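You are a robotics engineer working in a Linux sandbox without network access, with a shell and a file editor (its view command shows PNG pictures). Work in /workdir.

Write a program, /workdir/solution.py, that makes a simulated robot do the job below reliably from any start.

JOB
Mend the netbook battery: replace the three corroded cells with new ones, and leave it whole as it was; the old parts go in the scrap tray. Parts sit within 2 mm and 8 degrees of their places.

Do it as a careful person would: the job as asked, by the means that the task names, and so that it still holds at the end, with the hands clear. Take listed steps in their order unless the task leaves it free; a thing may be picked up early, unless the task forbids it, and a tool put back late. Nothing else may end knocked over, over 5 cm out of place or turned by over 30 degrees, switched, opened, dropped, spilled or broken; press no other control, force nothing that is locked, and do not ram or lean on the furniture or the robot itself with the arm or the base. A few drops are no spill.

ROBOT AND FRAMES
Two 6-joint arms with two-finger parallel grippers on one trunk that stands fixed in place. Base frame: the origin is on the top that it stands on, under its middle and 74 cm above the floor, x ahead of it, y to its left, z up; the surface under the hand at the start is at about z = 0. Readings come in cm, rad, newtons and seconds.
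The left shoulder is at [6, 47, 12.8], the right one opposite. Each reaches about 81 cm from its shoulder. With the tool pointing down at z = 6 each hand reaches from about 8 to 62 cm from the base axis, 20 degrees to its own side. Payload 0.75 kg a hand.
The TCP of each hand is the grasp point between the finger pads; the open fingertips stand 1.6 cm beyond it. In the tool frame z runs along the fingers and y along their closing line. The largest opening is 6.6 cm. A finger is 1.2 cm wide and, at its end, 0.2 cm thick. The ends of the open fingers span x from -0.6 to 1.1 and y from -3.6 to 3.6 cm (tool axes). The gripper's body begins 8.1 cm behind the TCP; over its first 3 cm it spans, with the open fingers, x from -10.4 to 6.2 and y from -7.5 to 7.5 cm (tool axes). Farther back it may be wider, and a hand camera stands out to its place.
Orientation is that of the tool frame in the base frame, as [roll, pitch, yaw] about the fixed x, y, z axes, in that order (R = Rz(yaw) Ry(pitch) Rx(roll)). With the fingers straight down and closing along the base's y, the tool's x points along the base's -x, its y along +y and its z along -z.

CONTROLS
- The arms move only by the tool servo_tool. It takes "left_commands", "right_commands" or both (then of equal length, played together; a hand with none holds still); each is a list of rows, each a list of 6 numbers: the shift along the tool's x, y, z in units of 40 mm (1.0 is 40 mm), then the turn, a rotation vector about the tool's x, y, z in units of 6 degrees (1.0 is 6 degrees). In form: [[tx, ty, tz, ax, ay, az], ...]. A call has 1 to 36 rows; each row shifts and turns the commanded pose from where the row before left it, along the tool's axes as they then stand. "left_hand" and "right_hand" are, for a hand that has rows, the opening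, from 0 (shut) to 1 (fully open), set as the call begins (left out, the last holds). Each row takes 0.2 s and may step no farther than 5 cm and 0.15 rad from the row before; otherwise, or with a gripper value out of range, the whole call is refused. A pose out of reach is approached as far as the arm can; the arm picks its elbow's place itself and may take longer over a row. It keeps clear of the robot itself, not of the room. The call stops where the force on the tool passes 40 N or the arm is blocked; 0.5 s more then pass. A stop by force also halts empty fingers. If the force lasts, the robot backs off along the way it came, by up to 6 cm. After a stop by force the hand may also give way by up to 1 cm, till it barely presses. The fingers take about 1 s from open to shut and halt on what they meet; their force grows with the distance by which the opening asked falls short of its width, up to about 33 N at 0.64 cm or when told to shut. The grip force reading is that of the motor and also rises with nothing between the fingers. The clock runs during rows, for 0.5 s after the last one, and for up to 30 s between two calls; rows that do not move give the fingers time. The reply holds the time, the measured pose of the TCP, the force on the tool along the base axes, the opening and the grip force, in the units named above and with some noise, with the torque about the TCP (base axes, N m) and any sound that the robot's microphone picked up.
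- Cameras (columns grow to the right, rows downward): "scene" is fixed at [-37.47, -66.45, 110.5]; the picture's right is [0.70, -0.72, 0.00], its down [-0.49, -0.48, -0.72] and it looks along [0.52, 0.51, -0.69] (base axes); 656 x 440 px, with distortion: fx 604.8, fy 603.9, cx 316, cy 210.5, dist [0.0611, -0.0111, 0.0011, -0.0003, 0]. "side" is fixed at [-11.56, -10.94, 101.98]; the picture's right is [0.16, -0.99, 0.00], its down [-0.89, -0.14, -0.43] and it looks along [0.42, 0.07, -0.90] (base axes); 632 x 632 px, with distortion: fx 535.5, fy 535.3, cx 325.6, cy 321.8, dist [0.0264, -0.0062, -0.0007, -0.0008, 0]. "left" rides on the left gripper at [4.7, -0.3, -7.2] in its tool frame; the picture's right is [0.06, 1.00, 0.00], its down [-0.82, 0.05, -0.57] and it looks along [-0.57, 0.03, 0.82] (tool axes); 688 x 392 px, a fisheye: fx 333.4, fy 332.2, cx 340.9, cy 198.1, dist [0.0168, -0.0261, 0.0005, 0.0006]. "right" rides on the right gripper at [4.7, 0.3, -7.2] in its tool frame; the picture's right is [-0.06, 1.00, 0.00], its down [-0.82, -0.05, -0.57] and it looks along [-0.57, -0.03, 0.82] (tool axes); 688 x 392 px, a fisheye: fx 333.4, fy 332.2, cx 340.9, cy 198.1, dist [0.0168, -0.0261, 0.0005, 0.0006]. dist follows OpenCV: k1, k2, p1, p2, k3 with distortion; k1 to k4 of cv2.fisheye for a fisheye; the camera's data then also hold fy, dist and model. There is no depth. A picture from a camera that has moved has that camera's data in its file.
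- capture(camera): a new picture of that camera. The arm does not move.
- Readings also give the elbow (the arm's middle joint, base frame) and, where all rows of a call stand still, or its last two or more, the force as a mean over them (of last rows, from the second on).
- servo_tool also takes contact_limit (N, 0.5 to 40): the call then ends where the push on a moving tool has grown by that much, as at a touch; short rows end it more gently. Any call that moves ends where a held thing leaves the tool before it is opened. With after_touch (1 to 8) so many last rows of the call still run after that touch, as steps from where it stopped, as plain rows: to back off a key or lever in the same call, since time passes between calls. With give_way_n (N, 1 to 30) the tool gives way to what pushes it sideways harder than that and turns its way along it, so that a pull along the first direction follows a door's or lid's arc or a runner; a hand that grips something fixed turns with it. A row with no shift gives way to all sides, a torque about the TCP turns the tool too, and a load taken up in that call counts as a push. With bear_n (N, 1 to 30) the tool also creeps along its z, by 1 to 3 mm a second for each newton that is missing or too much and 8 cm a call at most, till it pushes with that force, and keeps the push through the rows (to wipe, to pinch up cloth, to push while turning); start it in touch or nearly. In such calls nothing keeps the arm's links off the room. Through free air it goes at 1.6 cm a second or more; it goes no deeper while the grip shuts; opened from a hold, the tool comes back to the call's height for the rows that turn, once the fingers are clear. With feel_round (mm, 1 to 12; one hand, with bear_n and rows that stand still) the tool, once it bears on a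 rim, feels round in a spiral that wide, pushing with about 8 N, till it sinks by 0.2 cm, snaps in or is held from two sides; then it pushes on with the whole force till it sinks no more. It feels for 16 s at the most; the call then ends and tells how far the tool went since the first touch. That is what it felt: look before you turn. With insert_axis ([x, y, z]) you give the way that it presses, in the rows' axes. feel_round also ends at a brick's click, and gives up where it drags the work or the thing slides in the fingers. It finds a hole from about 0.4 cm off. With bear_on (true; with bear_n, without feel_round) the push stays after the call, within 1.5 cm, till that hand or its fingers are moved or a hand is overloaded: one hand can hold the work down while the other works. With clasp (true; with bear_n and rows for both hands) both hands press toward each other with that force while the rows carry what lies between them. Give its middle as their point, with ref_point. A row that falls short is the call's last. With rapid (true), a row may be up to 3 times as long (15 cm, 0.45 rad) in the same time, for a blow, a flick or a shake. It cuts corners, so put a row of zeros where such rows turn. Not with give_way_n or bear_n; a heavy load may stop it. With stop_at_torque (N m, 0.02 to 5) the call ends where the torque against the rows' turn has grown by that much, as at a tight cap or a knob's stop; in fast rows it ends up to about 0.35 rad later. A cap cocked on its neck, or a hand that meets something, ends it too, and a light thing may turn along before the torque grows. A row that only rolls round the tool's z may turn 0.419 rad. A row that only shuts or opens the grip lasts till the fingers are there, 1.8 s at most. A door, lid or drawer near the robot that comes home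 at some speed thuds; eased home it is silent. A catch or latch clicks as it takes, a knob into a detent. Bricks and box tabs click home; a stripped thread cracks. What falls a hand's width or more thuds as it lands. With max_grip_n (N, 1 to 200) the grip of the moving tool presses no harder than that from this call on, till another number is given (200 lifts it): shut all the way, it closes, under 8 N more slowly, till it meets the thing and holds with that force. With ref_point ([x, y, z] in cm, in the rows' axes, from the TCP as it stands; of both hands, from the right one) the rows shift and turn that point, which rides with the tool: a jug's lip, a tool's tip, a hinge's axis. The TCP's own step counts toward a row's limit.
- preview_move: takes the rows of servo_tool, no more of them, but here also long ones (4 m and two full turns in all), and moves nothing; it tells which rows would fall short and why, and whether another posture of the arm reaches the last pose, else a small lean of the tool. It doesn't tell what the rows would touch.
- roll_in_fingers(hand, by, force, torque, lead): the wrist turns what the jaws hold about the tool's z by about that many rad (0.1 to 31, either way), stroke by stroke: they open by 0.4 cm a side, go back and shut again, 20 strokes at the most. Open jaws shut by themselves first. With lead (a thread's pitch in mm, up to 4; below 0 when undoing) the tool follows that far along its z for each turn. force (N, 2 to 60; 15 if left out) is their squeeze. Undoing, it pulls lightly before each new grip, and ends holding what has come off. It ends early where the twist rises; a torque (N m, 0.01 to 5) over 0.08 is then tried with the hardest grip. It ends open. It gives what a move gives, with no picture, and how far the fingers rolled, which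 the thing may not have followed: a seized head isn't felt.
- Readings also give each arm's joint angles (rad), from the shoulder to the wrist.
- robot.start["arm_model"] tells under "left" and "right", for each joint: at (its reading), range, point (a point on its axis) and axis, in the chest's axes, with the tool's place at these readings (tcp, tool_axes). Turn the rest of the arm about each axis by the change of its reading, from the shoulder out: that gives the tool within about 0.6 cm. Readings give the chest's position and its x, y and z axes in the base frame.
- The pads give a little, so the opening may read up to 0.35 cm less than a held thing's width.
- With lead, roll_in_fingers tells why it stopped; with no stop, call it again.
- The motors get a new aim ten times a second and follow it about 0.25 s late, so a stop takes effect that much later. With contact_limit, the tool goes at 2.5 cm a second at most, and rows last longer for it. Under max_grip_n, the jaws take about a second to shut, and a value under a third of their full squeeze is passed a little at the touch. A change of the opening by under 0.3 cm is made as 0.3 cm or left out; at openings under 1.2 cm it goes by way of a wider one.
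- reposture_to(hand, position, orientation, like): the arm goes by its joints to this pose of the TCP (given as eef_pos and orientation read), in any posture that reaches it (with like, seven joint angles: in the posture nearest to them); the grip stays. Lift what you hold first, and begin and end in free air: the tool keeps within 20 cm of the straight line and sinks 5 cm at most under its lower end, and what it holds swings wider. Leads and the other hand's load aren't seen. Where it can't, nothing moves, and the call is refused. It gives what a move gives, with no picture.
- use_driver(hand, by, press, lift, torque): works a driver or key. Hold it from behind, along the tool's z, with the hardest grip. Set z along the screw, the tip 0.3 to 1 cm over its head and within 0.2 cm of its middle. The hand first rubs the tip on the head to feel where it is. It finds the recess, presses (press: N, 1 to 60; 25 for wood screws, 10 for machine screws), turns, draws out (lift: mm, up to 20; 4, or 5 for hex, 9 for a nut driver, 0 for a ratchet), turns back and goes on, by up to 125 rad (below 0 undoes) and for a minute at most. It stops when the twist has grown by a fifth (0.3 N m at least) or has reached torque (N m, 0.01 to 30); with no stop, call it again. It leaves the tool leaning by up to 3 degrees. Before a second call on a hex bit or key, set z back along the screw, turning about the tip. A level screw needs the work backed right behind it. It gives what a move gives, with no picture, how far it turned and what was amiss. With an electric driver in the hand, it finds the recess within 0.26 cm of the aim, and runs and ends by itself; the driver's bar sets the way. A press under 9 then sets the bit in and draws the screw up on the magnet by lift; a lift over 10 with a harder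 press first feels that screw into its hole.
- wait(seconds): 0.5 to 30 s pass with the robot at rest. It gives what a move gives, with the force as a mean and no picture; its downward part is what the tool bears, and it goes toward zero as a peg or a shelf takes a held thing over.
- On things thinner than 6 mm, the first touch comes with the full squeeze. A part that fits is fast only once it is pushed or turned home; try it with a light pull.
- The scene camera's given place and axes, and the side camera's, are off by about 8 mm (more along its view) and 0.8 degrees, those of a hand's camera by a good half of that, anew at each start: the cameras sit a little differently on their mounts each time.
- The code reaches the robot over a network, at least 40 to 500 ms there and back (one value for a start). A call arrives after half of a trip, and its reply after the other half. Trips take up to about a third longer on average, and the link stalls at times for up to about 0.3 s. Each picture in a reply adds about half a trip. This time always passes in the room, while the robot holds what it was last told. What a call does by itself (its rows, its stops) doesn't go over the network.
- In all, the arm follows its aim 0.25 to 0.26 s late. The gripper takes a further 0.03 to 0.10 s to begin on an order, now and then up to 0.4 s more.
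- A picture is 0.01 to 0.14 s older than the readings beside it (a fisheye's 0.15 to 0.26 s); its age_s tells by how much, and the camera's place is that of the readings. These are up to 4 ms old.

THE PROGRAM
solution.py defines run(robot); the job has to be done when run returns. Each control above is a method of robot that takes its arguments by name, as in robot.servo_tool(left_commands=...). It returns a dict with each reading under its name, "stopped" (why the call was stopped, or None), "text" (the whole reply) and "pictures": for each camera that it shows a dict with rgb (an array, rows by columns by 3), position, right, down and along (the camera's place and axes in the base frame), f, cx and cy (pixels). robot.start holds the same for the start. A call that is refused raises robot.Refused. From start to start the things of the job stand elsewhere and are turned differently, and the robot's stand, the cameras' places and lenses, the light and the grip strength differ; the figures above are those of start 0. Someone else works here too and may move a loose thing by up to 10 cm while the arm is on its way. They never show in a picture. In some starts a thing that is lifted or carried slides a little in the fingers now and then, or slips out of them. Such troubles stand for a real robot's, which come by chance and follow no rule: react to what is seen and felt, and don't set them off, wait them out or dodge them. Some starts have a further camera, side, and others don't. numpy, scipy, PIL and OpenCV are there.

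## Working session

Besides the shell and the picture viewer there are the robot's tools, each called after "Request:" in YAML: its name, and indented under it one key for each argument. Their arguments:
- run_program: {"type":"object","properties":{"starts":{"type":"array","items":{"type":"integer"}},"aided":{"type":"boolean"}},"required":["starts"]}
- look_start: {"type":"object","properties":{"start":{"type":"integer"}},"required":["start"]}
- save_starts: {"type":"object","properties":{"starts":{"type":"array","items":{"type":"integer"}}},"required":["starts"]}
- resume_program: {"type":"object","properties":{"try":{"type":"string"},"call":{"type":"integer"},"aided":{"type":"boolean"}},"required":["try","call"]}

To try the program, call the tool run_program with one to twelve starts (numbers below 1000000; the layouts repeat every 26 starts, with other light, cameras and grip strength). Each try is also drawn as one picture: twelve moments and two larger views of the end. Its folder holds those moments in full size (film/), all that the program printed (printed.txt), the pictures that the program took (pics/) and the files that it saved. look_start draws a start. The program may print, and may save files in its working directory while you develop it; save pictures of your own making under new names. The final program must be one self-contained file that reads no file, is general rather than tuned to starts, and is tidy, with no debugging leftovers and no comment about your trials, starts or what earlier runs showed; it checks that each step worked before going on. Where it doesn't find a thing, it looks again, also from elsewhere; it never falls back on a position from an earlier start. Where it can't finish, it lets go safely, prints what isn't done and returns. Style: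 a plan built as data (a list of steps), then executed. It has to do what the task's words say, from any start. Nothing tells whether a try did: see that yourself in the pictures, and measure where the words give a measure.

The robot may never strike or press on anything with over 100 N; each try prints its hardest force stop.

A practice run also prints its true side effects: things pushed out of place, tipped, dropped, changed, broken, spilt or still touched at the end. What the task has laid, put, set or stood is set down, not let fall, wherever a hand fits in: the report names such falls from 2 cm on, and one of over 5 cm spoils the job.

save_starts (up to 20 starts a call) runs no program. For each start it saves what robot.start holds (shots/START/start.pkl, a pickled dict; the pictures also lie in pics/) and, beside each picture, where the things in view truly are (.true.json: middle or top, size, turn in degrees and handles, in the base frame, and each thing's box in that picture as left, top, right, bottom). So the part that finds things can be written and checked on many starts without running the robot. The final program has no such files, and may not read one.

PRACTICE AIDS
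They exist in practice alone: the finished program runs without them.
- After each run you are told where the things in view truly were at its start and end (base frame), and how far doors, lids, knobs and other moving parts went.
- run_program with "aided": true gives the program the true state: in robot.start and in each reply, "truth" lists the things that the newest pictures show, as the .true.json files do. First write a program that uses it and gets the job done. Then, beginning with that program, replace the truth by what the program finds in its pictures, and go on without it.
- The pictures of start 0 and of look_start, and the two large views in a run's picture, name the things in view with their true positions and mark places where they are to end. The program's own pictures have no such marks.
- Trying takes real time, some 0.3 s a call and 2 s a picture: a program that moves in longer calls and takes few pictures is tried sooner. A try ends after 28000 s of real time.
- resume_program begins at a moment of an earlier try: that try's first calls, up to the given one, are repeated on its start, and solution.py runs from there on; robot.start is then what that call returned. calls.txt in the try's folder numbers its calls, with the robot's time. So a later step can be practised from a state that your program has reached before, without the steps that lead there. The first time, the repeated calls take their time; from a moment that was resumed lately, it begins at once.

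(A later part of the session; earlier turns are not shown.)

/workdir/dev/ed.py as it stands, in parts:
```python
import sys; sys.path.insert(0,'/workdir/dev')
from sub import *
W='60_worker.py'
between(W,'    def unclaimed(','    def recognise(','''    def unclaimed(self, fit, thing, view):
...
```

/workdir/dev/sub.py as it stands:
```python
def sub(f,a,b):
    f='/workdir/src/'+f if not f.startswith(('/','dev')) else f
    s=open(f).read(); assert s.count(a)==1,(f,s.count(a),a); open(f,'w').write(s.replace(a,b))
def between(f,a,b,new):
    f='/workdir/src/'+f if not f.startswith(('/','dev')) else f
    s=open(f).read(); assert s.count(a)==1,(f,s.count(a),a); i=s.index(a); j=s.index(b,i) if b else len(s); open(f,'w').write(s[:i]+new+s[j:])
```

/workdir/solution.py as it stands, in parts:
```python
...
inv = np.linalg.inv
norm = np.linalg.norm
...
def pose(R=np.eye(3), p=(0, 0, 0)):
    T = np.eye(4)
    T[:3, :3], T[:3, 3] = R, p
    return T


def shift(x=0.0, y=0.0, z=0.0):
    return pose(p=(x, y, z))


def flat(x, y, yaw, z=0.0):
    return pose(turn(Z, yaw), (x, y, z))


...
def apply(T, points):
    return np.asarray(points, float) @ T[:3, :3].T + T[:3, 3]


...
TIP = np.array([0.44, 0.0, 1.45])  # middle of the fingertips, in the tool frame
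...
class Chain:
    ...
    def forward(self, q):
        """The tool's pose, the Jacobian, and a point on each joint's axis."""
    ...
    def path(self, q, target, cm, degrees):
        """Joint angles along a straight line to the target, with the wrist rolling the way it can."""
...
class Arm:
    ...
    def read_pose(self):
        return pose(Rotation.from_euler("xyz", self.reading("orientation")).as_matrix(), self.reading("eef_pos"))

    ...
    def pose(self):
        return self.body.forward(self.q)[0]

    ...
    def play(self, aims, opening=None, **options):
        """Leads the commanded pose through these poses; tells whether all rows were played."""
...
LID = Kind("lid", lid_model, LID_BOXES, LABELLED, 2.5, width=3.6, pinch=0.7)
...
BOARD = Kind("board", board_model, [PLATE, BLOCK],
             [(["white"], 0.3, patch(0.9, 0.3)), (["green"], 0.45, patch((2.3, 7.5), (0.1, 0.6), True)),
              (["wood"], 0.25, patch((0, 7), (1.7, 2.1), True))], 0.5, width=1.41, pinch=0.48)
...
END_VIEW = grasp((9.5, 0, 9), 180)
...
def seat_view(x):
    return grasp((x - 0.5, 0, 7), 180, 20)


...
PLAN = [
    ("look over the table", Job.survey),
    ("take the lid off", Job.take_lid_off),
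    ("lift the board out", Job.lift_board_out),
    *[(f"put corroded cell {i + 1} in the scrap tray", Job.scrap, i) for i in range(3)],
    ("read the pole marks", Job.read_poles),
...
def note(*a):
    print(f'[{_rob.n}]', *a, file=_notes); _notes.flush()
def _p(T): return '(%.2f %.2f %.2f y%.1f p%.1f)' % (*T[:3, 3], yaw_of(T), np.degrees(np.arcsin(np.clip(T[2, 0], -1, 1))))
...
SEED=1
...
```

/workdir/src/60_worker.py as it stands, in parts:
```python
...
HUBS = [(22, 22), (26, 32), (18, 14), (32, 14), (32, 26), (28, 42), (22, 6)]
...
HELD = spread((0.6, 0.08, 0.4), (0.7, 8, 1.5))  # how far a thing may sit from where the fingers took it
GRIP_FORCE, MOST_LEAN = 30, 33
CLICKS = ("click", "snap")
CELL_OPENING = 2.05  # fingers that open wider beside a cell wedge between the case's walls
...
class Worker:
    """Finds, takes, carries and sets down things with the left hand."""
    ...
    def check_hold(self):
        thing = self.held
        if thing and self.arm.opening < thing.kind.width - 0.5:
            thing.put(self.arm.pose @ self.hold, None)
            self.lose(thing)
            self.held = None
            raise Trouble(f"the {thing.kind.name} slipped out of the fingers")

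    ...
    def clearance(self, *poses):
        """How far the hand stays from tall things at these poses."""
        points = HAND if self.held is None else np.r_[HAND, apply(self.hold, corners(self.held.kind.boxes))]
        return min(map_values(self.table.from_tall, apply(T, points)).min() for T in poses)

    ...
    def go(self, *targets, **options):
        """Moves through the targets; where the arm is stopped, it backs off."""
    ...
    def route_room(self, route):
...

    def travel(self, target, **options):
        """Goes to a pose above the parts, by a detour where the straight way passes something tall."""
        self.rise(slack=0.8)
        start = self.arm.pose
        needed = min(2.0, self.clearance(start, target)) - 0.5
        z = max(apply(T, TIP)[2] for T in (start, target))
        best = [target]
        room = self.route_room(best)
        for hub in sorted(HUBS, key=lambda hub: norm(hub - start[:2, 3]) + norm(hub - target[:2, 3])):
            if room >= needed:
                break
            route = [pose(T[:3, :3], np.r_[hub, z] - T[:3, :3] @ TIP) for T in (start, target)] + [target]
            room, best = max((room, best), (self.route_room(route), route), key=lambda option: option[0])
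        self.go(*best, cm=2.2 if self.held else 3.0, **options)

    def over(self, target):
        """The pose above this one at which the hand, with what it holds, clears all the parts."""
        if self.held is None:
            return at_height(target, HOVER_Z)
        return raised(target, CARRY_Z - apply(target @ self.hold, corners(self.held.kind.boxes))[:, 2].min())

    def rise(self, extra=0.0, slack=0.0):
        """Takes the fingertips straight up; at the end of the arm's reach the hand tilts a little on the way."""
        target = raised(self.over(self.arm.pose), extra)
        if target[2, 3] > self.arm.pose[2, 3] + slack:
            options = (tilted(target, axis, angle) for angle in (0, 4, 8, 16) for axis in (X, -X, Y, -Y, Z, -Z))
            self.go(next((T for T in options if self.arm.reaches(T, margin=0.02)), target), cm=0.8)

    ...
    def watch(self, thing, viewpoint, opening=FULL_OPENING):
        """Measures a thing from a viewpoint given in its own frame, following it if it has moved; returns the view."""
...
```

Request:
run_program:
  starts: [315,316,317,318,319,320,321,322,323,324,326,335]

```text
start 315: the program ran to its end; ended at 294 s after 212 calls; force stops 0; side effects: none; picture: runs/078_start315/film.png
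truly, at the start (base frame, cm): green cell middle [46.9, 29.2, 0.9], turned -38.0 degrees; green cell middle [41.7, 18.3, 0.9], turned 72.0 degrees; green cell middle [45.9, 39.7, 0.9], turned -109.0 degrees; battery lid middle [35.6, 23.0, 2.2], turned -90.0 degrees; scrap tray top [28.4, -4.4, 0.4], turned -110.0 degrees; scrap tray middle [28.4, -4.4, 1.2], turned -110.0 degrees; cell rest middle [37.6, 46.5, 0.7], turned -90.0 degrees; battery case middle [35.6, 23.0, 1.4], turned -90.0 degrees; battery leaflet middle [63.6, 22.0, 13.3], turned -83.0 degrees
truly, at the end (base frame, cm): 
take the lid off: the lid slipped out of the fingers
put the lid on: the lid slipped out of the fingers
put the lid on: the lid is not to be found
put the lid on: the lid is not to be found
put the lid on: the lid is not to be found
put the lid on: the lid is not to be found
put the lid on: the lid is not to be found
Not done: put the lid on; press the lid till it clicks; take the hands away

start 316: the program ran to its end; ended at 238 s after 169 calls; force stops 0; side effects: none; picture: runs/078_start316/film.png
truly, at the start (base frame, cm): green cell middle [45.8, 49.3, 0.9], turned -174.0 degrees; green cell middle [40.0, 17.9, 0.9], turned -104.0 degrees; green cell middle [23.1, 29.2, 0.9], turned -69.0 degrees; battery lid middle [30.6, 18.0, 2.2], turned -90.0 degrees; scrap tray top [29.9, -6.2, 0.4], turned -67.0 degrees; cell rest middle [32.6, 41.5, 0.7], turned -90.0 degrees; battery case middle [30.6, 18.0, 1.4], turned -90.0 degrees
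truly, at the end (base frame, cm): protection board middle [30.5, 17.6, 2.6], turned -90.0 degrees; green cell middle [45.8, 49.3, 0.9], turned -174.0 degrees; green cell middle [40.0, 17.9, 0.9], turned -104.0 degrees; green cell middle [22.9, 29.1, 0.9], turned -69.0 degrees; battery lid middle [27.3, 15.9, 1.8], turned -89.0 degrees; corroded cell middle [30.5, 24.5, 1.2], turned -90.0 degrees; corroded cell middle [30.6, 17.6, 1.2], turned -90.0 degrees; corroded cell middle [30.6, 10.7, 1.2], turned -90.0 degrees; scrap tray top [29.9, -6.2, 0.4], turned -67.0 degrees; battery case middle [30.5, 17.6, 1.4], turned -90.0 degrees; cell rest middle [32.6, 41.5, 0.7], turned -90.0 degrees; scrap tray middle [29.9, -6.2, 1.2], turned -67.0 degrees; battery leaflet middle [57.9, 13.1, 13.3], turned -94.0 degrees
take the lid off: the lid slipped out of the fingers
take the lid off: the lid is not to be found
take the lid off: the lid is not to be found
take the lid off: the lid is not to be found
take the lid off: the lid is not to be found
take the lid off: the lid is not to be found
Not done: take the lid off; see the case; put the lid on; press the lid til

start 317: the program ran to its end; ended at 230 s after 168 calls; force stops 0; side effects: none; picture: runs/078_start317/film.png
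truly, at the start (base frame, cm): green cell middle [37.9, 22.6, 0.9], turned -83.0 degrees; green cell middle [24.4, 5.8, 0.9], turned 118.0 degrees; green cell middle [10.1, 23.6, 0.9], turned 30.0 degrees; battery lid middle [30.6, 18.0, 2.2], turned -90.0 degrees; scrap tray top [29.7, -7.5, 0.4], turned -59.0 degrees; cell rest middle [32.6, 41.5, 0.7], turned -90.0 degrees; battery case middle [30.6, 18.0, 1.4], turned -90.0 degrees
truly, at the end (base frame, cm): protection board middle [30.6, 17.8, 2.6], turned -90.0 degrees; green cell middle [37.9, 22.6, 0.9], turned -83.0 degrees; green cell middle [24.4, 5.8, 0.9], turned 118.0 degrees; green cell middle [10.1, 23.6, 0.9], turned 30.0 degrees; battery lid middle [25.4, 20.0, 1.8], turned -83.0 degrees; corroded cell middle [30.5, 24.7, 1.2], turned -90.0 degrees; corroded cell middle [30.5, 17.8, 1.2], turned -90.0 degrees; corroded cell middle [30.6, 10.9, 1.2], turned -90.0 degrees; scrap tray top [29.7, -7.5, 0.4], turned -59.0 degrees; battery case middle [30.6, 17.8, 1.4], turned -90.0 degrees; cell rest middle [32.6, 41.5, 0.7], turned -90.0 degrees; scrap tray middle [29.7, -7.5, 1.2], turned -59.0 degrees; battery leaflet middle [59.8, 8.8, 13.3], turned -89.0 degrees
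take the lid off: the lid slipped out of the fingers
take the lid off: the lid is not to be found
take the lid off: the lid is not to be found
take the lid off: the lid is not to be found
take the lid off: the lid is not to be found
take the lid off: the lid is not to be found
Not done: take the lid off; see the case; put the lid on; press the lid til

start 318: the program ran to its end; ended at 302 s after 159 calls; force stops 0; side effects: none; picture: runs/078_start318/film.png
truly, at the start (base frame, cm): green cell middle [38.3, 28.7, 0.9], turned 94.0 degrees; green cell middle [19.1, 25.5, 0.9], turned -96.0 degrees; green cell middle [9.6, 32.4, 0.9], turned -112.0 degrees; battery lid middle [30.6, 18.0, 2.2], turned -90.0 degrees; scrap tray top [19.0, 3.5, 0.4], turned -96.0 degrees; scrap tray middle [19.0, 3.5, 1.2], turned -96.0 degrees; battery case middle [30.6, 18.0, 1.4], turned -90.0 degrees; battery leaflet middle [53.1, 6.0, 13.3], turned -85.0 degrees; cell rest middle [32.6, 41.5, 0.7], turned -90.0 degrees
truly, at the end (base frame, cm): green cell middle [38.3, 28.7, 0.9], turned 94.0 degrees; green cell middle [19.1, 25.5, 0.9], turned -96.0 degrees; green cell middle [9.6, 32.4, 0.9], turned -112.0 degrees; battery lid middle [30.8, 17.4, 2.2], turned -89.0 degrees; scrap tray top [19.0, 3.5, 0.4], turned -96.0 degrees; battery case middle [30.8, 17.4, 1.4], turned -89.0 degrees; cell rest middle [32.6, 41.5, 0.7], turned -90.0 degrees; scrap tray middle [19.0, 3.5, 1.2], turned -96.0 degrees; battery leaflet middle [53.1, 6.0, 13.3], turned -85.0 degrees
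take the lid off: the lid slipped out of the fingers
put the lid on: the lid slipped out of the fingers
The battery is mended.

start 319: the program ran to its end; ended at 271 s after 213 calls; force stops 0; side effects: none; picture: runs/078_start319/film.png
truly, at the start (base frame, cm): green cell middle [12.5, 25.7, 0.9], turned 161.0 degrees; green cell middle [20.4, 14.0, 0.9], turned -10.0 degrees; green cell middle [38.7, 4.5, 0.9], turned -95.0 degrees; battery lid middle [30.6, 18.0, 2.2], turned -90.0 degrees; scrap tray top [24.7, -6.5, 0.4], turned -108.0 degrees; cell rest middle [32.6, 41.5, 0.7], turned -90.0 degrees; battery leaflet middle [56.2, 24.0, 13.3], turned -91.0 degrees; battery case middle [30.6, 18.0, 1.4], turned -90.0 degrees
truly, at the end (base frame, cm): protection board middle [30.7, 17.8, 2.6], turned -90.0 degrees; green cell middle [12.5, 25.7, 0.9], turned 161.0 degrees; green cell middle [20.3, 13.8, 0.9], turned -10.0 degrees; green cell middle [38.7, 4.5, 0.9], turned -95.0 degrees; battery lid middle [26.2, 15.5, 1.8], turned -86.0 degrees; corroded cell middle [30.5, 24.7, 1.2], turned -90.0 degrees; corroded cell middle [30.6, 17.8, 1.2], turned -90.0 degrees; corroded cell middle [30.6, 10.9, 1.2], turned -90.0 degrees; scrap tray top [24.7, -6.5, 0.4], turned -108.0 degrees; cell rest middle [32.6, 41.5, 0.7], turned -90.0 degrees; battery case middle [30.6, 17.8, 1.4], turned -90.0 degrees; battery leaflet middle [56.2, 24.0, 13.3], turned -91.0 degrees; scrap tray middle [24.7, -6.5, 1.2], turned -108.0 degrees
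take the lid off: the lid slipped out of the fingers
put the lid on: the lid slipped out of the fingers
put the lid on: the lid is not to be found
put the lid on: the lid is not to be found
put the lid on: the lid is not to be found
put the lid on: the lid is not to be found
put the lid on: the lid is not to be found
Not done: put the lid on; press the lid till it clicks; take the hands away

start 320: the program ran to its end; ended at 294 s after 192 calls; force stops 0; side effects: none; picture: runs/078_start320/film.png
truly, at the start (base frame, cm): green cell middle [40.1, 11.7, 0.9], turned -14.0 degrees; green cell middle [41.1, 49.7, 0.9], turned -47.0 degrees; green cell middle [38.5, 35.3, 0.9], turned -62.0 degrees; battery lid middle [30.6, 23.0, 2.2], turned -90.0 degrees; scrap tray top [38.8, -5.0, 0.4], turned -74.0 degrees; scrap tray middle [38.8, -5.0, 1.2], turned -74.0 degrees; cell rest middle [30.2, 49.3, 0.7], turned -87.0 degrees; battery case middle [30.6, 23.0, 1.4], turned -90.0 degrees; battery leaflet middle [61.2, 26.7, 13.3], turned -92.0 degrees
truly, at the end (base frame, cm): protection board middle [30.7, 22.8, 2.6], turned -90.0 degrees; green cell middle [40.1, 11.7, 0.9], turned -14.0 degrees; green cell middle [41.1, 49.7, 0.9], turned -47.0 degrees; green cell middle [38.5, 35.3, 0.9], turned -62.0 degrees; battery lid middle [23.2, 21.1, 1.3], turned -87.0 degrees; corroded cell middle [30.6, 29.7, 1.2], turned -90.0 degrees; corroded cell middle [30.6, 22.8, 1.2], turned -90.0 degrees; corroded cell middle [30.7, 15.9, 1.2], turned -90.0 degrees; scrap tray top [38.8, -5.0, 0.4], turned -74.0 degrees; battery case middle [30.7, 22.8, 1.4], turned -90.0 degrees; cell rest middle [30.2, 49.3, 0.7], turned -87.0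 degrees; battery leaflet middle [61.2, 26.7, 13.3], turned -92.0 degrees; scrap tray middle [38.8, -5.0, 1.2], turned -74.0 degrees
take the lid off: the lid slipped out of the fingers
put the lid on: the lid slipped out of the fingers
put the lid on: the lid is not to be found
put the lid on: the lid is not to be found
put the lid on: the lid is not to be found
put the lid on: the lid is not to be found
put the lid on: the lid is not to be found
Not done: put the lid on; press the lid till it clicks; take the hands away

start 321: the program ran to its end; ended at 264 s after 166 calls; force stops 0; side effects: none; picture: runs/078_start321/film.png
truly, at the start (base frame, cm): green cell middle [37.9, 21.8, 0.9], turned 91.0 degrees; green cell middle [34.0, 53.6, 0.9], turned -45.0 degrees; green cell middle [21.2, 45.8, 0.9], turned -92.0 degrees; battery lid middle [30.6, 18.0, 2.2], turned -90.0 degrees; scrap tray top [31.3, -7.5, 0.4], turned -73.0 degrees; cell rest middle [32.6, 41.5, 0.7], turned -90.0 degrees; battery case middle [30.6, 18.0, 1.4], turned -90.0 degrees
truly, at the end (base frame, cm): 
take the lid off: the lid slipped out of the fingers
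take the lid off: the lid is not to be found
take the lid off: the lid is not to be found
take the lid off: the lid is not to be found
take the lid off: the lid is not to be found
take the lid off: the lid is not to be found
Not done: take the lid off; see the case; put the lid on; press the lid til

start 322: the program ran to its end; ended at 218 s after 168 calls; force stops 0; side effects: none; picture: runs/078_start322/film.png
truly, at the start (base frame, cm): green cell middle [49.5, 22.7, 0.9], turned -99.0 degrees; green cell middle [46.9, 33.1, 0.9], turned 164.0 degrees; green cell middle [42.6, 49.9, 0.9], turned -22.0 degrees; battery lid middle [35.6, 18.0, 2.2], turned -90.0 degrees; scrap tray top [41.3, -8.9, 0.4], turned -96.0 degrees; cell rest middle [37.6, 41.5, 0.7], turned -90.0 degrees; battery case middle [35.6, 18.0, 1.4], turned -90.0 degrees; scrap tray middle [41.3, -8.9, 1.2], turned -96.0 degrees; battery leaflet middle [65.0, 15.8, 13.3], turned -96.0 degrees
truly, at the end (base frame, cm): protection board middle [35.6, 17.8, 2.6], turned -90.0 degrees; green cell middle [49.5, 22.7, 0.9], turned -99.0 degrees; green cell middle [46.9, 33.1, 0.9], turned 164.0 degrees; green cell middle [42.6, 49.9, 0.9], turned -22.0 degrees; battery lid middle [31.5, 17.5, 1.8], turned -87.0 degrees; corroded cell middle [35.6, 24.7, 1.2], turned -90.0 degrees; corroded cell middle [35.6, 17.8, 1.2], turned -90.0 degrees; corroded cell middle [35.7, 10.9, 1.2], turned -90.0 degrees; scrap tray top [41.4, -8.9, 0.4], turned -96.0 degrees; battery case middle [35.6, 17.8, 1.4], turned -90.0 degrees; cell rest middle [37.6, 41.5, 0.7], turned -90.0 degrees; scrap tray middle [41.4, -8.9, 1.2], turned -96.0 degrees; battery leaflet middle [65.0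, 15.8, 13.3], turned -96.0 degrees
take the lid off: the lid slipped out of the fingers
take the lid off: the lid is not to be found
take the lid off: the lid is not to be found
take the lid off: the lid is not to be found
take the lid off: the lid is not to be found
take the lid off: the lid is not to be found
Not done: take the lid off; see the case; put the lid on; press the lid til

start 323: the program ran to its end; ended at 232 s after 167 calls; force stops 0; side effects: none; picture: runs/078_start323/film.png
truly, at the start (base frame, cm): green cell middle [46.9, 15.6, 0.9], turned -61.0 degrees; green cell middle [22.9, 22.3, 0.9], turned 57.0 degrees; green cell middle [58.6, 43.3, 0.9], turned -10.0 degrees; battery lid middle [35.6, 18.0, 2.2], turned -90.0 degrees; scrap tray top [31.8, -7.3, 0.4], turned -114.0 degrees; cell rest middle [37.6, 41.5, 0.7], turned -90.0 degrees; battery case middle [35.6, 18.0, 1.4], turned -90.0 degrees; scrap tray middle [31.8, -7.3, 1.2], turned -114.0 degrees
truly, at the end (base frame, cm): protection board middle [35.6, 17.7, 2.6], turned -90.0 degrees; green cell middle [46.9, 15.6, 0.9], turned -61.0 degrees; green cell middle [22.9, 22.3, 0.9], turned 57.0 degrees; green cell middle [58.6, 43.3, 0.9], turned -10.0 degrees; battery lid middle [29.3, 16.2, 1.8], turned -90.0 degrees; corroded cell middle [35.5, 24.6, 1.2], turned -90.0 degrees; corroded cell middle [35.5, 17.7, 1.2], turned -90.0 degrees; corroded cell middle [35.6, 10.8, 1.2], turned -90.0 degrees; scrap tray top [31.8, -7.3, 0.4], turned -114.0 degrees; cell rest middle [37.6, 41.5, 0.7], turned -90.0 degrees; battery case middle [35.6, 17.7, 1.4], turned -90.0 degrees; scrap tray middle [31.8, -7.3, 1.2], turned -114.0 degrees
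take the lid off: the lid slipped out of the fingers
take the lid off: the lid is not to be found
take the lid off: the lid is not to be found
take the lid off: the lid is not to be found
take the lid off: the lid is not to be found
take the lid off: the lid is not to be found
Not done: take the lid off; see the case; put the lid on; press the lid til

start 324: the program ran to its end; ended at 234 s after 165 calls; force stops 0; side effects: none; picture: runs/078_start324/film.png
truly, at the start (base frame, cm): green cell middle [44.4, 34.6, 0.9], turned -117.0 degrees; green cell middle [43.5, 15.3, 0.9], turned 133.0 degrees; green cell middle [39.5, 49.8, 0.9], turned -175.0 degrees; battery lid middle [30.6, 18.0, 2.2], turned -90.0 degrees; scrap tray top [32.2, -8.3, 0.4], turned -115.0 degrees; scrap tray middle [32.2, -8.3, 1.2], turned -115.0 degrees; cell rest middle [32.6, 41.5, 0.7], turned -90.0 degrees; battery case middle [30.6, 18.0, 1.4], turned -90.0 degrees; battery leaflet middle [60.0, 11.1, 13.3], turned -95.0 degrees
truly, at the end (base frame, cm): protection board middle [28.1, 17.8, 0.5], turned -88.0 degrees; green cell middle [44.4, 34.6, 0.9], turned -117.0 degrees; green cell middle [43.5, 15.3, 0.9], turned 133.0 degrees; green cell middle [39.5, 49.8, 0.9], turned -175.0 degrees; battery lid middle [25.9, 17.5, 1.8], turned -87.0 degrees; corroded cell middle [30.6, 24.7, 1.2], turned -90.0 degrees; corroded cell middle [30.6, 17.8, 1.2], turned -90.0 degrees; corroded cell middle [30.6, 10.9, 1.2], turned -90.0 degrees; scrap tray top [32.2, -8.3, 0.4], turned -115.0 degrees; battery case middle [30.6, 17.8, 1.4], turned -90.0 degrees; cell rest middle [32.6, 41.5, 0.7], turned -90.0 degrees; scrap tray middle [32.2,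 -8.3, 1.2], turned -115.0 degrees; battery leaflet middle [60.0, 11.1, 13.3], turned -95.0 degrees
take the lid off: the lid slipped out of the fingers
take the lid off: the lid is not to be found
take the lid off: the lid is not to be found
take the lid off: the lid is not to be found
take the lid off: the lid is not to be found
take the lid off: the lid is not to be found
Not done: take the lid off; see the case; put the lid on; press the lid til

start 326: the program ran to its end; ended at 221 s after 164 calls; force stops 0; side effects: none; picture: runs/078_start326/film.png
truly, at the start (base frame, cm): green cell middle [23.7, 37.1, 0.9], turned -159.0 degrees; green cell middle [46.3, 10.9, 0.9], turned 86.0 degrees; green cell middle [42.5, 25.0, 0.9], turned 42.0 degrees; battery lid middle [35.6, 18.0, 2.2], turned -90.0 degrees; scrap tray top [42.4, -9.4, 0.4], turned -76.0 degrees; cell rest middle [37.6, 41.5, 0.7], turned -90.0 degrees; battery case middle [35.6, 18.0, 1.4], turned -90.0 degrees; scrap tray middle [42.4, -9.4, 1.2], turned -76.0 degrees; battery leaflet middle [66.3, 20.8, 13.3], turned -90.0 degrees
truly, at the end (base frame, cm): protection board middle [35.7, 17.7, 2.6], turned -90.0 degrees; green cell middle [23.7, 37.1, 0.9], turned -159.0 degrees; green cell middle [46.3, 10.9, 0.9], turned 86.0 degrees; green cell middle [42.5, 25.0, 0.9], turned 42.0 degrees; battery lid middle [31.0, 17.4, 1.8], turned -85.0 degrees; corroded cell middle [35.7, 24.6, 1.2], turned -90.0 degrees; corroded cell middle [35.7, 17.7, 1.2], turned -90.0 degrees; corroded cell middle [35.7, 10.8, 1.2], turned -90.0 degrees; scrap tray top [42.5, -9.5, 0.4], turned -75.0 degrees; cell rest middle [37.6, 41.5, 0.7], turned -90.0 degrees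; battery case middle [35.6, 17.7, 1.4], turned -90.0 degrees; scrap tray middle [42.5, -9.5, 1.2], turned -75.0 degrees; battery leaflet middle [66.3, 20.8, 13.3], turned -90.0 degrees
take the lid off: the lid slipped out of the fingers
take the lid off: the lid is not to be found
take the lid off: the lid is not to be found
take the lid off: the lid is not to be found
take the lid off: the lid is not to be found
take the lid off: the lid is not to be found
Not done: take the lid off; see the case; put the lid on; press the lid til

start 335: the program ran to its end; ended at 345 s after 282 calls; force stops 0; side effects: none; picture: runs/078_start335/film.png
truly, at the start (base frame, cm): green cell middle [48.9, 52.4, 0.9], turned -119.0 degrees; green cell middle [43.7, 19.2, 0.9], turned 159.0 degrees; green cell middle [27.6, 11.2, 0.9], turned 9.0 degrees; battery lid middle [35.6, 18.0, 2.2], turned -90.0 degrees; scrap tray top [39.2, -8.7, 0.4], turned -129.0 degrees; battery case middle [35.6, 18.0, 1.4], turned -90.0 degrees; cell rest middle [37.6, 41.5, 0.7], turned -90.0 degrees; battery leaflet middle [61.8, 23.7, 13.3], turned -83.0 degrees; scrap tray middle [39.2, -8.7, 1.2], turned -129.0 degrees
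truly, at the end (base frame, cm): protection board middle [37.2, 17.7, 2.6], turned -89.0 degrees; green cell middle [48.9, 52.4, 0.9], turned -119.0 degrees; green cell middle [43.7, 19.2, 0.9], turned 159.0 degrees; green cell middle [27.7, 10.2, 0.9], turned 9.0 degrees; battery lid middle [33.3, 16.7, 1.8], turned -92.0 degrees; corroded cell middle [37.0, 24.6, 1.2], turned -89.0 degrees; corroded cell middle [37.3, 17.7, 1.2], turned -89.0 degrees; corroded cell middle [37.3, 10.8, 1.2], turned -89.0 degrees; scrap tray top [39.2, -8.7, 0.4], turned -129.0 degrees; battery case middle [37.2, 17.7, 1.4], turned -89.0 degrees; cell rest middle [37.6, 41.5, 0.7], turned -90.0 degrees; scrap tray middle [39.2, -8.7, 1.2], turned -129.0 degrees; battery leaflet middle [61.8, 23.7, 13.3], turned -83.0 degrees
take the lid off: the lid slipped out of the fingers
take the lid off: the lid cannot be measured
take the lid off: the lid is not where it was
take the lid off: the lid cannot be measured
take the lid off: the lid is not where it was
put the lid on: the lid slipped out of the fingers
put the lid on: the lid is not to be found
put the lid on: the lid is not to be found
put the lid on: the lid is not to be found
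put the lid on: the lid is not to be found
put the lid on: the lid is not to be found
Not done: put the lid on; press the lid till it clicks; take the hands away
```

```bash
cd /workdir; python3 - <<'E'
import sys; sys.path.insert(0,'/workdir/dev')
from sub import *
between('60_worker.py','    def travel(self','    def over(self','''    def routes(self, start, target):
        """Ways between two poses above the parts, the best first.

        A long part passes the case turned across it; if it fell while in line with it, it would roll off."""
        if self.held in (self.lid, self.board) and norm((start - target)[:2, 3]) > 2:
            middles = [shift(*(T @ self.hold)[:3, 3]) for T in (start, target)]
            for angle in (ACROSS, -ACROSS) if any(abs((inv(self.case.place) @ T)[1, 3]) < 4 for T in middles) else ():
                yield [M @ flat(0, 0, angle) @ inv(M) @ T for M, T in zip(middles, (start, target))] + [target]
        yield [target]
        z = max(apply(T, TIP)[2] for T in (start, target))
        for hub in sorted(HUBS, key=lambda hub: norm(hub - start[:2, 3]) + norm(hub - target[:2, 3])):
            yield [pose(T[:3, :3], np.r_[hub, z] - T[:3, :3] @ TIP) for T in (start, target)] + [target]

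    def travel(self, target, **options):
        """Goes to a pose above the parts, by a detour where the straight way passes something tall."""
        self.rise(slack=0.8)
        start = self.arm.pose
        needed = min(2.0, self.clearance(start, target)) - 0.5
        room, best = -np.inf, [target]
        for route in self.routes(start, target):
            room, best = max((room, best), (self.route_room(route), route), key=lambda option: option[0])
            if room >= needed:
                break
        self.go(*best, cm=2.2 if self.held else 3.0, **options)

''')
sub('60_worker.py','if self.held in (self.lid, self.board) and','if self.held and self.held.kind in (LID, BOARD) and')
sub('60_worker.py','GRIP_FORCE, MOST_LEAN = 30, 33\n','GRIP_FORCE, MOST_LEAN, ACROSS = 30, 33, 40\n')
E
awk 'length>120' src/*.py
cat > dev/fault5.py <<'E'
# drops the lid (KIND) once on its way from the case and once on its way back, near the case; the cells are left alone
_F = {'armed': False, 'rng': None}
_go = Worker.go
def _faulty_go(s, *a, **k):
    if s.held and _F['armed'] and s.held.kind.name in KINDS and norm((s.arm.pose - a[-1])[:2, 3]) > 2:
        q, spots = s.arm.q, []
        def near(T):
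            gap = np.abs(apply(inv(s.case.place) @ T @ s.hold, s.held.kind.spine)[:, 1])
            return 1.0 < gap.max() and gap.min() < s.held.kind.half[1] + 2.7 and (T @ s.hold)[2, 3] > 3.0
        for i, target in enumerate(a):
            for q in s.arm.body.path(q, target, 0.44, 1.4):
                T = s.arm.body.forward(q)[0]
                if near(T): spots.append(list(a[:i]) + [T])
        if spots and (len(a) > 1 or not CROSS):
            _F['armed'] = False
            _go(s, *spots[_F['rng'].integers(len(spots))], **k)
            note('DROP', s.held.kind.name, _p(inv(s.case.place) @ s.arm.pose @ s.hold))
            s.arm.play([s.arm.aim] * 3, s.held.kind.width + 1.2); s.arm.play([s.arm.aim] * 3, 0)
            s.check_hold()
    _go(s, *a, **k)
Worker.go = _faulty_go
_attempt2 = attempt
ATTEMPTS = 4
def attempt(job, title, action, *a):
    if _F['rng'] is None: _F['rng'] = np.random.default_rng(int(abs(job.arm.read_pose[0, 3]) * 100) + SEED)
    _F['armed'] = True
    return _attempt2(job, title, action, *a)
_see = ("see the case", lambda job: [job.watch(job.case, v) for v in (END_VIEW, seat_view(0))])
if 'board' in KINDS: PLAN[3:10] = [_see]
else: PLAN[2:11] = [_see]
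del PLAN[-3:]
E
dev/mk.sh; (echo; echo "SEED=1; KINDS=('lid',); CROSS=True"; cat dev/fault5.py) >> solution.py
```

```text
(no output)
```

Request:
run_program:
  starts: [315,316,317,318,319,320,321,322,323,324,326,335]

```text
start 315: the program ran to its end; ended at 195 s after 130 calls; force stops 0; side effects: none; picture: runs/079_start315/film.png
truly, at the start (base frame, cm): green cell middle [46.9, 29.2, 0.9], turned -38.0 degrees; green cell middle [41.7, 18.3, 0.9], turned 72.0 degrees; green cell middle [45.9, 39.7, 0.9], turned -109.0 degrees; battery lid middle [35.6, 23.0, 2.2], turned -90.0 degrees; scrap tray top [28.4, -4.4, 0.4], turned -110.0 degrees; scrap tray middle [28.4, -4.4, 1.2], turned -110.0 degrees; cell rest middle [37.6, 46.5, 0.7], turned -90.0 degrees; battery case middle [35.6, 23.0, 1.4], turned -90.0 degrees; battery leaflet middle [63.6, 22.0, 13.3], turned -83.0 degrees
truly, at the end (base frame, cm): protection board middle [35.4, 22.8, 3.0], turned -91.0 degrees; green cell middle [46.9, 29.2, 0.9], turned -38.0 degrees; green cell middle [41.7, 18.3, 0.9], turned 72.0 degrees; green cell middle [45.9, 39.7, 0.9], turned -109.0 degrees; battery lid middle [23.7, 25.7, 1.3], turned -117.0 degrees; corroded cell middle [35.5, 29.6, 1.2], turned -89.0 degrees; corroded cell middle [35.6, 22.7, 1.2], turned -89.0 degrees; corroded cell middle [35.6, 15.8, 1.2], turned -89.0 degrees; scrap tray top [28.4, -4.4, 0.4], turned -110.0 degrees; battery case middle [35.6, 22.7, 1.4], turned -89.0 degrees; cell rest middle [37.6, 46.5, 0.7], turned -90.0 degrees; scrap tray middle [28.4, -4.4, 1.2], turned -110.0 degrees; battery leaflet middle [63.6, 22.0, 13.3], turned -83.0 degrees
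take the lid off: the lid slipped out of the fingers
take the lid off: the lid is not to be found
take the lid off: the lid is not to be found
take the lid off: the lid is not to be found
Not done: take the lid off; see the case; put the lid on

start 316: the program ran to its end; ended at 266 s after 138 calls; force stops 0; side effects: pack case was pushed out of place; picture: runs/079_start316/film.png
truly, at the start (base frame, cm): green cell middle [45.8, 49.3, 0.9], turned -174.0 degrees; green cell middle [40.0, 17.9, 0.9], turned -104.0 degrees; green cell middle [23.1, 29.2, 0.9], turned -69.0 degrees; battery lid middle [30.6, 18.0, 2.2], turned -90.0 degrees; scrap tray top [29.9, -6.2, 0.4], turned -67.0 degrees; cell rest middle [32.6, 41.5, 0.7], turned -90.0 degrees; battery case middle [30.6, 18.0, 1.4], turned -90.0 degrees
truly, at the end (base frame, cm): green cell middle [45.8, 49.3, 0.9], turned -174.0 degrees; green cell middle [40.0, 17.9, 0.9], turned -104.0 degrees; green cell middle [16.7, 27.0, 0.9], turned -71.0 degrees; battery lid middle [21.1, 19.3, 2.3], turned -100.0 degrees; scrap tray top [29.9, -6.2, 0.4], turned -67.0 degrees; battery case middle [21.1, 19.3, 1.4], turned -100.0 degrees; scrap tray middle [29.9, -6.2, 1.2], turned -67.0 degrees; cell rest middle [32.6, 41.5, 0.7], turned -90.0 degrees; battery leaflet middle [57.9, 13.1, 13.3], turned -94.0 degrees
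put the lid on: the lid slipped out of the fingers
The battery is mended.

start 317: the program ran to its end; ended at 253 s after 177 calls; force stops 0; side effects: none; picture: runs/079_start317/film.png
truly, at the start (base frame, cm): green cell middle [37.9, 22.6, 0.9], turned -83.0 degrees; green cell middle [24.4, 5.8, 0.9], turned 118.0 degrees; green cell middle [10.1, 23.6, 0.9], turned 30.0 degrees; battery lid middle [30.6, 18.0, 2.2], turned -90.0 degrees; scrap tray top [29.7, -7.5, 0.4], turned -59.0 degrees; cell rest middle [32.6, 41.5, 0.7], turned -90.0 degrees; battery case middle [30.6, 18.0, 1.4], turned -90.0 degrees
truly, at the end (base frame, cm): protection board middle [30.8, 17.8, 2.6], turned -90.0 degrees; green cell middle [37.9, 22.6, 0.9], turned -83.0 degrees; green cell middle [24.8, 5.8, 0.9], turned 115.0 degrees; green cell middle [10.1, 23.6, 0.9], turned 30.0 degrees; battery lid middle [21.3, 13.3, 1.8], turned -106.0 degrees; corroded cell middle [30.7, 24.7, 1.2], turned -90.0 degrees; corroded cell middle [30.8, 17.8, 1.2], turned -90.0 degrees; corroded cell middle [30.8, 10.9, 1.2], turned -90.0 degrees; scrap tray top [29.7, -7.5, 0.4], turned -59.0 degrees; battery case middle [30.8, 17.8, 1.4], turned -90.0 degrees; cell rest middle [32.6, 41.5, 0.7], turned -90.0 degrees; scrap tray middle [29.7, -7.5, 1.2], turned -59.0 degrees; battery leaflet middle [59.8, 8.8, 13.3], turned -89.0 degrees
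take the lid off: the lid slipped out of the fingers
put the lid on: the lid slipped out of the fingers
put the lid on: the lid is not to be found
put the lid on: the lid is not to be found
put the lid on: the lid is not to be found
Not done: put the lid on

start 318: the program ran to its end; ended at 209 s after 112 calls; force stops 0; side effects: none; picture: runs/079_start318/film.png
truly, at the start (base frame, cm): green cell middle [38.3, 28.7, 0.9], turned 94.0 degrees; green cell middle [19.1, 25.5, 0.9], turned -96.0 degrees; green cell middle [9.6, 32.4, 0.9], turned -112.0 degrees; battery lid middle [30.6, 18.0, 2.2], turned -90.0 degrees; scrap tray top [19.0, 3.5, 0.4], turned -96.0 degrees; scrap tray middle [19.0, 3.5, 1.2], turned -96.0 degrees; battery case middle [30.6, 18.0, 1.4], turned -90.0 degrees; battery leaflet middle [53.1, 6.0, 13.3], turned -85.0 degrees; cell rest middle [32.6, 41.5, 0.7], turned -90.0 degrees
truly, at the end (base frame, cm): green cell middle [40.3, 28.8, 0.9], turned 90.0 degrees; green cell middle [19.1, 25.5, 0.9], turned -96.0 degrees; green cell middle [9.6, 32.4, 0.9], turned -112.0 degrees; battery lid middle [33.9, 17.0, 2.3], turned -105.0 degrees; scrap tray top [19.0, 3.5, 0.4], turned -96.0 degrees; battery case middle [33.9, 17.0, 1.4], turned -105.0 degrees; scrap tray middle [19.0, 3.5, 1.2], turned -96.0 degrees; battery leaflet middle [53.1, 6.0, 13.3], turned -85.0 degrees; cell rest middle [32.6, 41.5, 0.7], turned -90.0 degrees
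The battery is mended.

start 319: the program ran to its end; ended at 179 s after 130 calls; force stops 0; side effects: none; picture: runs/079_start319/film.png
truly, at the start (base frame, cm): green cell middle [12.5, 25.7, 0.9], turned 161.0 degrees; green cell middle [20.4, 14.0, 0.9], turned -10.0 degrees; green cell middle [38.7, 4.5, 0.9], turned -95.0 degrees; battery lid middle [30.6, 18.0, 2.2], turned -90.0 degrees; scrap tray top [24.7, -6.5, 0.4], turned -108.0 degrees; cell rest middle [32.6, 41.5, 0.7], turned -90.0 degrees; battery leaflet middle [56.2, 24.0, 13.3], turned -91.0 degrees; battery case middle [30.6, 18.0, 1.4], turned -90.0 degrees
truly, at the end (base frame, cm): protection board middle [30.5, 17.5, 2.6], turned -90.0 degrees; green cell middle [12.4, 25.3, 0.9], turned 161.0 degrees; green cell middle [20.4, 14.0, 0.9], turned -10.0 degrees; green cell middle [38.7, 4.5, 0.9], turned -95.0 degrees; battery lid middle [24.6, 26.8, 1.8], turned -124.0 degrees; corroded cell middle [30.5, 24.4, 1.2], turned -90.0 degrees; corroded cell middle [30.5, 17.5, 1.2], turned -90.0 degrees; corroded cell middle [30.5, 10.6, 1.2], turned -90.0 degrees; scrap tray top [24.7, -6.5, 0.4], turned -108.0 degrees; cell rest middle [32.6, 41.5, 0.7], turned -90.0 degrees; battery case middle [30.5, 17.5, 1.4], turned -90.0 degrees; battery leaflet middle [56.2, 24.0, 13.3], turned -91.0 degrees; scrap tray middle [24.7, -6.5, 1.2], turned -108.0 degrees
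take the lid off: the lid slipped out of the fingers
take the lid off: the lid is not to be found
take the lid off: the lid is not to be found
take the lid off: the lid is not to be found
Not done: take the lid off; see the case; put the lid on

start 320: the program ran to its end; ended at 210 s after 128 calls; force stops 0; side effects: none; picture: runs/079_start320/film.png
truly, at the start (base frame, cm): green cell middle [40.1, 11.7, 0.9], turned -14.0 degrees; green cell middle [41.1, 49.7, 0.9], turned -47.0 degrees; green cell middle [38.5, 35.3, 0.9], turned -62.0 degrees; battery lid middle [30.6, 23.0, 2.2], turned -90.0 degrees; scrap tray top [38.8, -5.0, 0.4], turned -74.0 degrees; scrap tray middle [38.8, -5.0, 1.2], turned -74.0 degrees; cell rest middle [30.2, 49.3, 0.7], turned -87.0 degrees; battery case middle [30.6, 23.0, 1.4], turned -90.0 degrees; battery leaflet middle [61.2, 26.7, 13.3], turned -92.0 degrees
truly, at the end (base frame, cm): protection board middle [30.6, 22.8, 2.6], turned -89.0 degrees; green cell middle [40.1, 11.7, 0.9], turned -14.0 degrees; green cell middle [41.1, 49.7, 0.9], turned -47.0 degrees; green cell middle [38.5, 35.3, 0.9], turned -62.0 degrees; battery lid middle [20.4, 24.8, 1.3], turned -112.0 degrees; corroded cell middle [30.6, 29.7, 1.2], turned -90.0 degrees; corroded cell middle [30.6, 22.8, 1.2], turned -90.0 degrees; corroded cell middle [30.7, 15.9, 1.2], turned -90.0 degrees; scrap tray top [38.8, -5.0, 0.4], turned -74.0 degrees; battery case middle [30.6, 22.8, 1.4], turned -90.0 degrees; cell rest middle [30.2, 49.3, 0.7], turned -87.0 degrees; battery leaflet middle [61.2, 26.7, 13.3], turned -92.0 degrees; scrap tray middle [38.8, -5.0, 1.2], turned -74.0 degrees
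take the lid off: the lid slipped out of the fingers
take the lid off: the lid is not to be found
take the lid off: the lid is not to be found
take the lid off: the lid is not to be found
Not done: take the lid off; see the case; put the lid on

start 321: the program ran to its end; ended at 248 s after 134 calls; force stops 0; side effects: pack case was pushed out of place; picture: runs/079_start321/film.png
truly, at the start (base frame, cm): green cell middle [37.9, 21.8, 0.9], turned 91.0 degrees; green cell middle [34.0, 53.6, 0.9], turned -45.0 degrees; green cell middle [21.2, 45.8, 0.9], turned -92.0 degrees; battery lid middle [30.6, 18.0, 2.2], turned -90.0 degrees; scrap tray top [31.3, -7.5, 0.4], turned -73.0 degrees; cell rest middle [32.6, 41.5, 0.7], turned -90.0 degrees; battery case middle [30.6, 18.0, 1.4], turned -90.0 degrees
truly, at the end (base frame, cm): green cell middle [38.1, 21.8, 0.9], turned 91.0 degrees; green cell middle [34.0, 53.6, 0.9], turned -45.0 degrees; green cell middle [21.2, 45.8, 0.9], turned -92.0 degrees; battery lid middle [23.9, 20.0, 2.6], turned -63.0 degrees; scrap tray top [31.3, -7.5, 0.4], turned -73.0 degrees; battery case middle [23.9, 20.0, 1.4], turned -64.0 degrees; cell rest middle [32.6, 41.5, 0.7], turned -90.0 degrees; scrap tray middle [31.3, -7.5, 1.2], turned -73.0 degrees; battery leaflet middle [58.2, 9.2, 13.3], turned -95.0 degrees
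put the lid on: the lid slipped out of the fingers
The battery is mended.

start 322: the program ran to its end; ended at 309 s after 180 calls; force stops 0; side effects: pack case was pushed out of place; picture: runs/079_start322/film.png
truly, at the start (base frame, cm): green cell middle [49.5, 22.7, 0.9], turned -99.0 degrees; green cell middle [46.9, 33.1, 0.9], turned 164.0 degrees; green cell middle [42.6, 49.9, 0.9], turned -22.0 degrees; battery lid middle [35.6, 18.0, 2.2], turned -90.0 degrees; scrap tray top [41.3, -8.9, 0.4], turned -96.0 degrees; cell rest middle [37.6, 41.5, 0.7], turned -90.0 degrees; battery case middle [35.6, 18.0, 1.4], turned -90.0 degrees; scrap tray middle [41.3, -8.9, 1.2], turned -96.0 degrees; battery leaflet middle [65.0, 15.8, 13.3], turned -96.0 degrees
truly, at the end (base frame, cm): green cell middle [49.5, 22.7, 0.9], turned -99.0 degrees; green cell middle [46.9, 33.1, 0.9], turned 164.0 degrees; green cell middle [42.6, 49.9, 0.9], turned -22.0 degrees; battery lid middle [28.9, 19.6, 2.3], turned -123.0 degrees; scrap tray top [41.6, -9.0, 0.4], turned -97.0 degrees; battery case middle [28.9, 19.7, 1.4], turned -123.0 degrees; cell rest middle [37.6, 41.5, 0.7], turned -90.0 degrees; scrap tray middle [41.6, -9.0, 1.2], turned -97.0 degrees; battery leaflet middle [65.0, 15.8, 13.3], turned -96.0 degrees
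put the lid on: the lid slipped out of the fingers
put the lid on: the lid cannot be measured in the fingers
The battery is mended.

start 323: the program ran to its end; ended at 425 s after 187 calls; force stops 0; side effects: pack case was pushed out of place; picture: runs/079_start323/film.png
truly, at the start (base frame, cm): green cell middle [46.9, 15.6, 0.9], turned -61.0 degrees; green cell middle [22.9, 22.3, 0.9], turned 57.0 degrees; green cell middle [58.6, 43.3, 0.9], turned -10.0 degrees; battery lid middle [35.6, 18.0, 2.2], turned -90.0 degrees; scrap tray top [31.8, -7.3, 0.4], turned -114.0 degrees; cell rest middle [37.6, 41.5, 0.7], turned -90.0 degrees; battery case middle [35.6, 18.0, 1.4], turned -90.0 degrees; scrap tray middle [31.8, -7.3, 1.2], turned -114.0 degrees
truly, at the end (base frame, cm): protection board middle [25.5, 9.6, 3.1], turned -140.0 degrees; green cell middle [46.9, 15.6, 0.9], turned -61.0 degrees; green cell middle [18.0, 15.4, 0.9], turned 57.0 degrees; green cell middle [58.6, 43.3, 0.9], turned -10.0 degrees; battery lid middle [20.9, 10.5, 2.8], turned -106.0 degrees; corroded cell middle [30.5, 14.5, 1.1], turned -137.0 degrees; corroded cell middle [25.4, 9.7, 1.2], turned -137.0 degrees; corroded cell middle [20.5, 5.0, 1.2], turned -137.0 degrees; scrap tray top [31.3, -8.9, 0.4], turned -104.0 degrees; cell rest middle [37.6, 41.5, 0.7], turned -90.0 degrees; battery case middle [25.5, 9.7, 1.4], turned -137.0 degrees; scrap tray middle [31.3, -8.9, 1.2], turned -104.0 degrees; battery leaflet middle [64.3, 12.0, 13.3], turned -98.0 degrees
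take the lid off: there is no room for the lid
put the lid on: the lid slipped out of the fingers
put the lid on: the lid cannot be measured
put the lid on: the lid cannot be measured
put the lid on: the lid cannot be measured
Not done: put the lid on

start 324: the program ran to its end; ended at 287 s after 164 calls; force stops 0; side effects: none; picture: runs/079_start324/film.png
truly, at the start (base frame, cm): green cell middle [44.4, 34.6, 0.9], turned -117.0 degrees; green cell middle [43.5, 15.3, 0.9], turned 133.0 degrees; green cell middle [39.5, 49.8, 0.9], turned -175.0 degrees; battery lid middle [30.6, 18.0, 2.2], turned -90.0 degrees; scrap tray top [32.2, -8.3, 0.4], turned -115.0 degrees; scrap tray middle [32.2, -8.3, 1.2], turned -115.0 degrees; cell rest middle [32.6, 41.5, 0.7], turned -90.0 degrees; battery case middle [30.6, 18.0, 1.4], turned -90.0 degrees; battery leaflet middle [60.0, 11.1, 13.3], turned -95.0 degrees
truly, at the end (base frame, cm): green cell middle [44.4, 34.6, 0.9], turned -117.0 degrees; green cell middle [43.6, 15.4, 0.9], turned 133.0 degrees; green cell middle [39.5, 49.8, 0.9], turned -175.0 degrees; battery lid middle [26.5, 19.0, 2.3], turned -73.0 degrees; scrap tray top [32.2, -8.3, 0.4], turned -115.0 degrees; battery case middle [26.5, 19.0, 1.4], turned -73.0 degrees; scrap tray middle [32.2, -8.3, 1.2], turned -115.0 degrees; cell rest middle [32.6, 41.5, 0.7], turned -90.0 degrees; battery leaflet middle [60.0, 11.1, 13.3], turned -95.0 degrees
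take the lid off: the lid slipped out of the fingers
put the lid on: the lid slipped out of the fingers
The battery is mended.

start 326: the program ran to its end; ended at 183 s after 127 calls; force stops 0; side effects: none; picture: runs/079_start326/film.png
truly, at the start (base frame, cm): green cell middle [23.7, 37.1, 0.9], turned -159.0 degrees; green cell middle [46.3, 10.9, 0.9], turned 86.0 degrees; green cell middle [42.5, 25.0, 0.9], turned 42.0 degrees; battery lid middle [35.6, 18.0, 2.2], turned -90.0 degrees; scrap tray top [42.4, -9.4, 0.4], turned -76.0 degrees; cell rest middle [37.6, 41.5, 0.7], turned -90.0 degrees; battery case middle [35.6, 18.0, 1.4], turned -90.0 degrees; scrap tray middle [42.4, -9.4, 1.2], turned -76.0 degrees; battery leaflet middle [66.3, 20.8, 13.3], turned -90.0 degrees
truly, at the end (base frame, cm): protection board middle [35.7, 17.8, 2.6], turned -90.0 degrees; green cell middle [23.7, 37.1, 0.9], turned -159.0 degrees; green cell middle [46.3, 10.9, 0.9], turned 86.0 degrees; green cell middle [42.5, 25.0, 0.9], turned 42.0 degrees; battery lid middle [30.3, 19.6, 1.3], turned -100.0 degrees; corroded cell middle [35.6, 24.7, 1.2], turned -90.0 degrees; corroded cell middle [35.6, 17.8, 1.2], turned -90.0 degrees; corroded cell middle [35.7, 10.9, 1.2], turned -90.0 degrees; scrap tray top [42.5, -9.5, 0.4], turned -75.0 degrees; cell rest middle [37.6, 41.5, 0.7], turned -90.0 degrees; battery case middle [35.6, 17.7, 1.4], turned -90.0 degrees; scrap tray middle [42.5, -9.5, 1.2], turned -75.0 degrees; battery leaflet middle [66.3, 20.8, 13.3], turned -90.0 degrees
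take the lid off: the lid slipped out of the fingers
take the lid off: the lid is not to be found
take the lid off: the lid is not to be found
take the lid off: the lid is not to be found
Not done: take the lid off; see the case; put the lid on

start 335: the program ran to its end; ended at 316 s after 197 calls; force stops 0; side effects: none; picture: runs/079_start335/film.png
truly, at the start (base frame, cm): green cell middle [48.9, 52.4, 0.9], turned -119.0 degrees; green cell middle [43.7, 19.2, 0.9], turned 159.0 degrees; green cell middle [27.6, 11.2, 0.9], turned 9.0 degrees; battery lid middle [35.6, 18.0, 2.2], turned -90.0 degrees; scrap tray top [39.2, -8.7, 0.4], turned -129.0 degrees; battery case middle [35.6, 18.0, 1.4], turned -90.0 degrees; cell rest middle [37.6, 41.5, 0.7], turned -90.0 degrees; battery leaflet middle [61.8, 23.7, 13.3], turned -83.0 degrees; scrap tray middle [39.2, -8.7, 1.2], turned -129.0 degrees
truly, at the end (base frame, cm): green cell middle [48.9, 52.4, 0.9], turned -119.0 degrees; green cell middle [43.7, 19.2, 0.9], turned 159.0 degrees; green cell middle [27.6, 11.2, 0.9], turned 9.0 degrees; battery lid middle [35.4, 17.8, 2.3], turned -61.0 degrees; scrap tray top [39.2, -8.7, 0.4], turned -129.0 degrees; battery case middle [35.4, 17.8, 1.4], turned -62.0 degrees; scrap tray middle [39.2, -8.7, 1.2], turned -129.0 degrees; battery leaflet middle [61.8, 23.7, 13.3], turned -83.0 degrees; cell rest middle [37.6, 41.5, 0.7], turned -90.0 degrees
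take the lid off: the lid slipped out of the fingers
put the lid on: the case is not to be found
The battery is mended.
```

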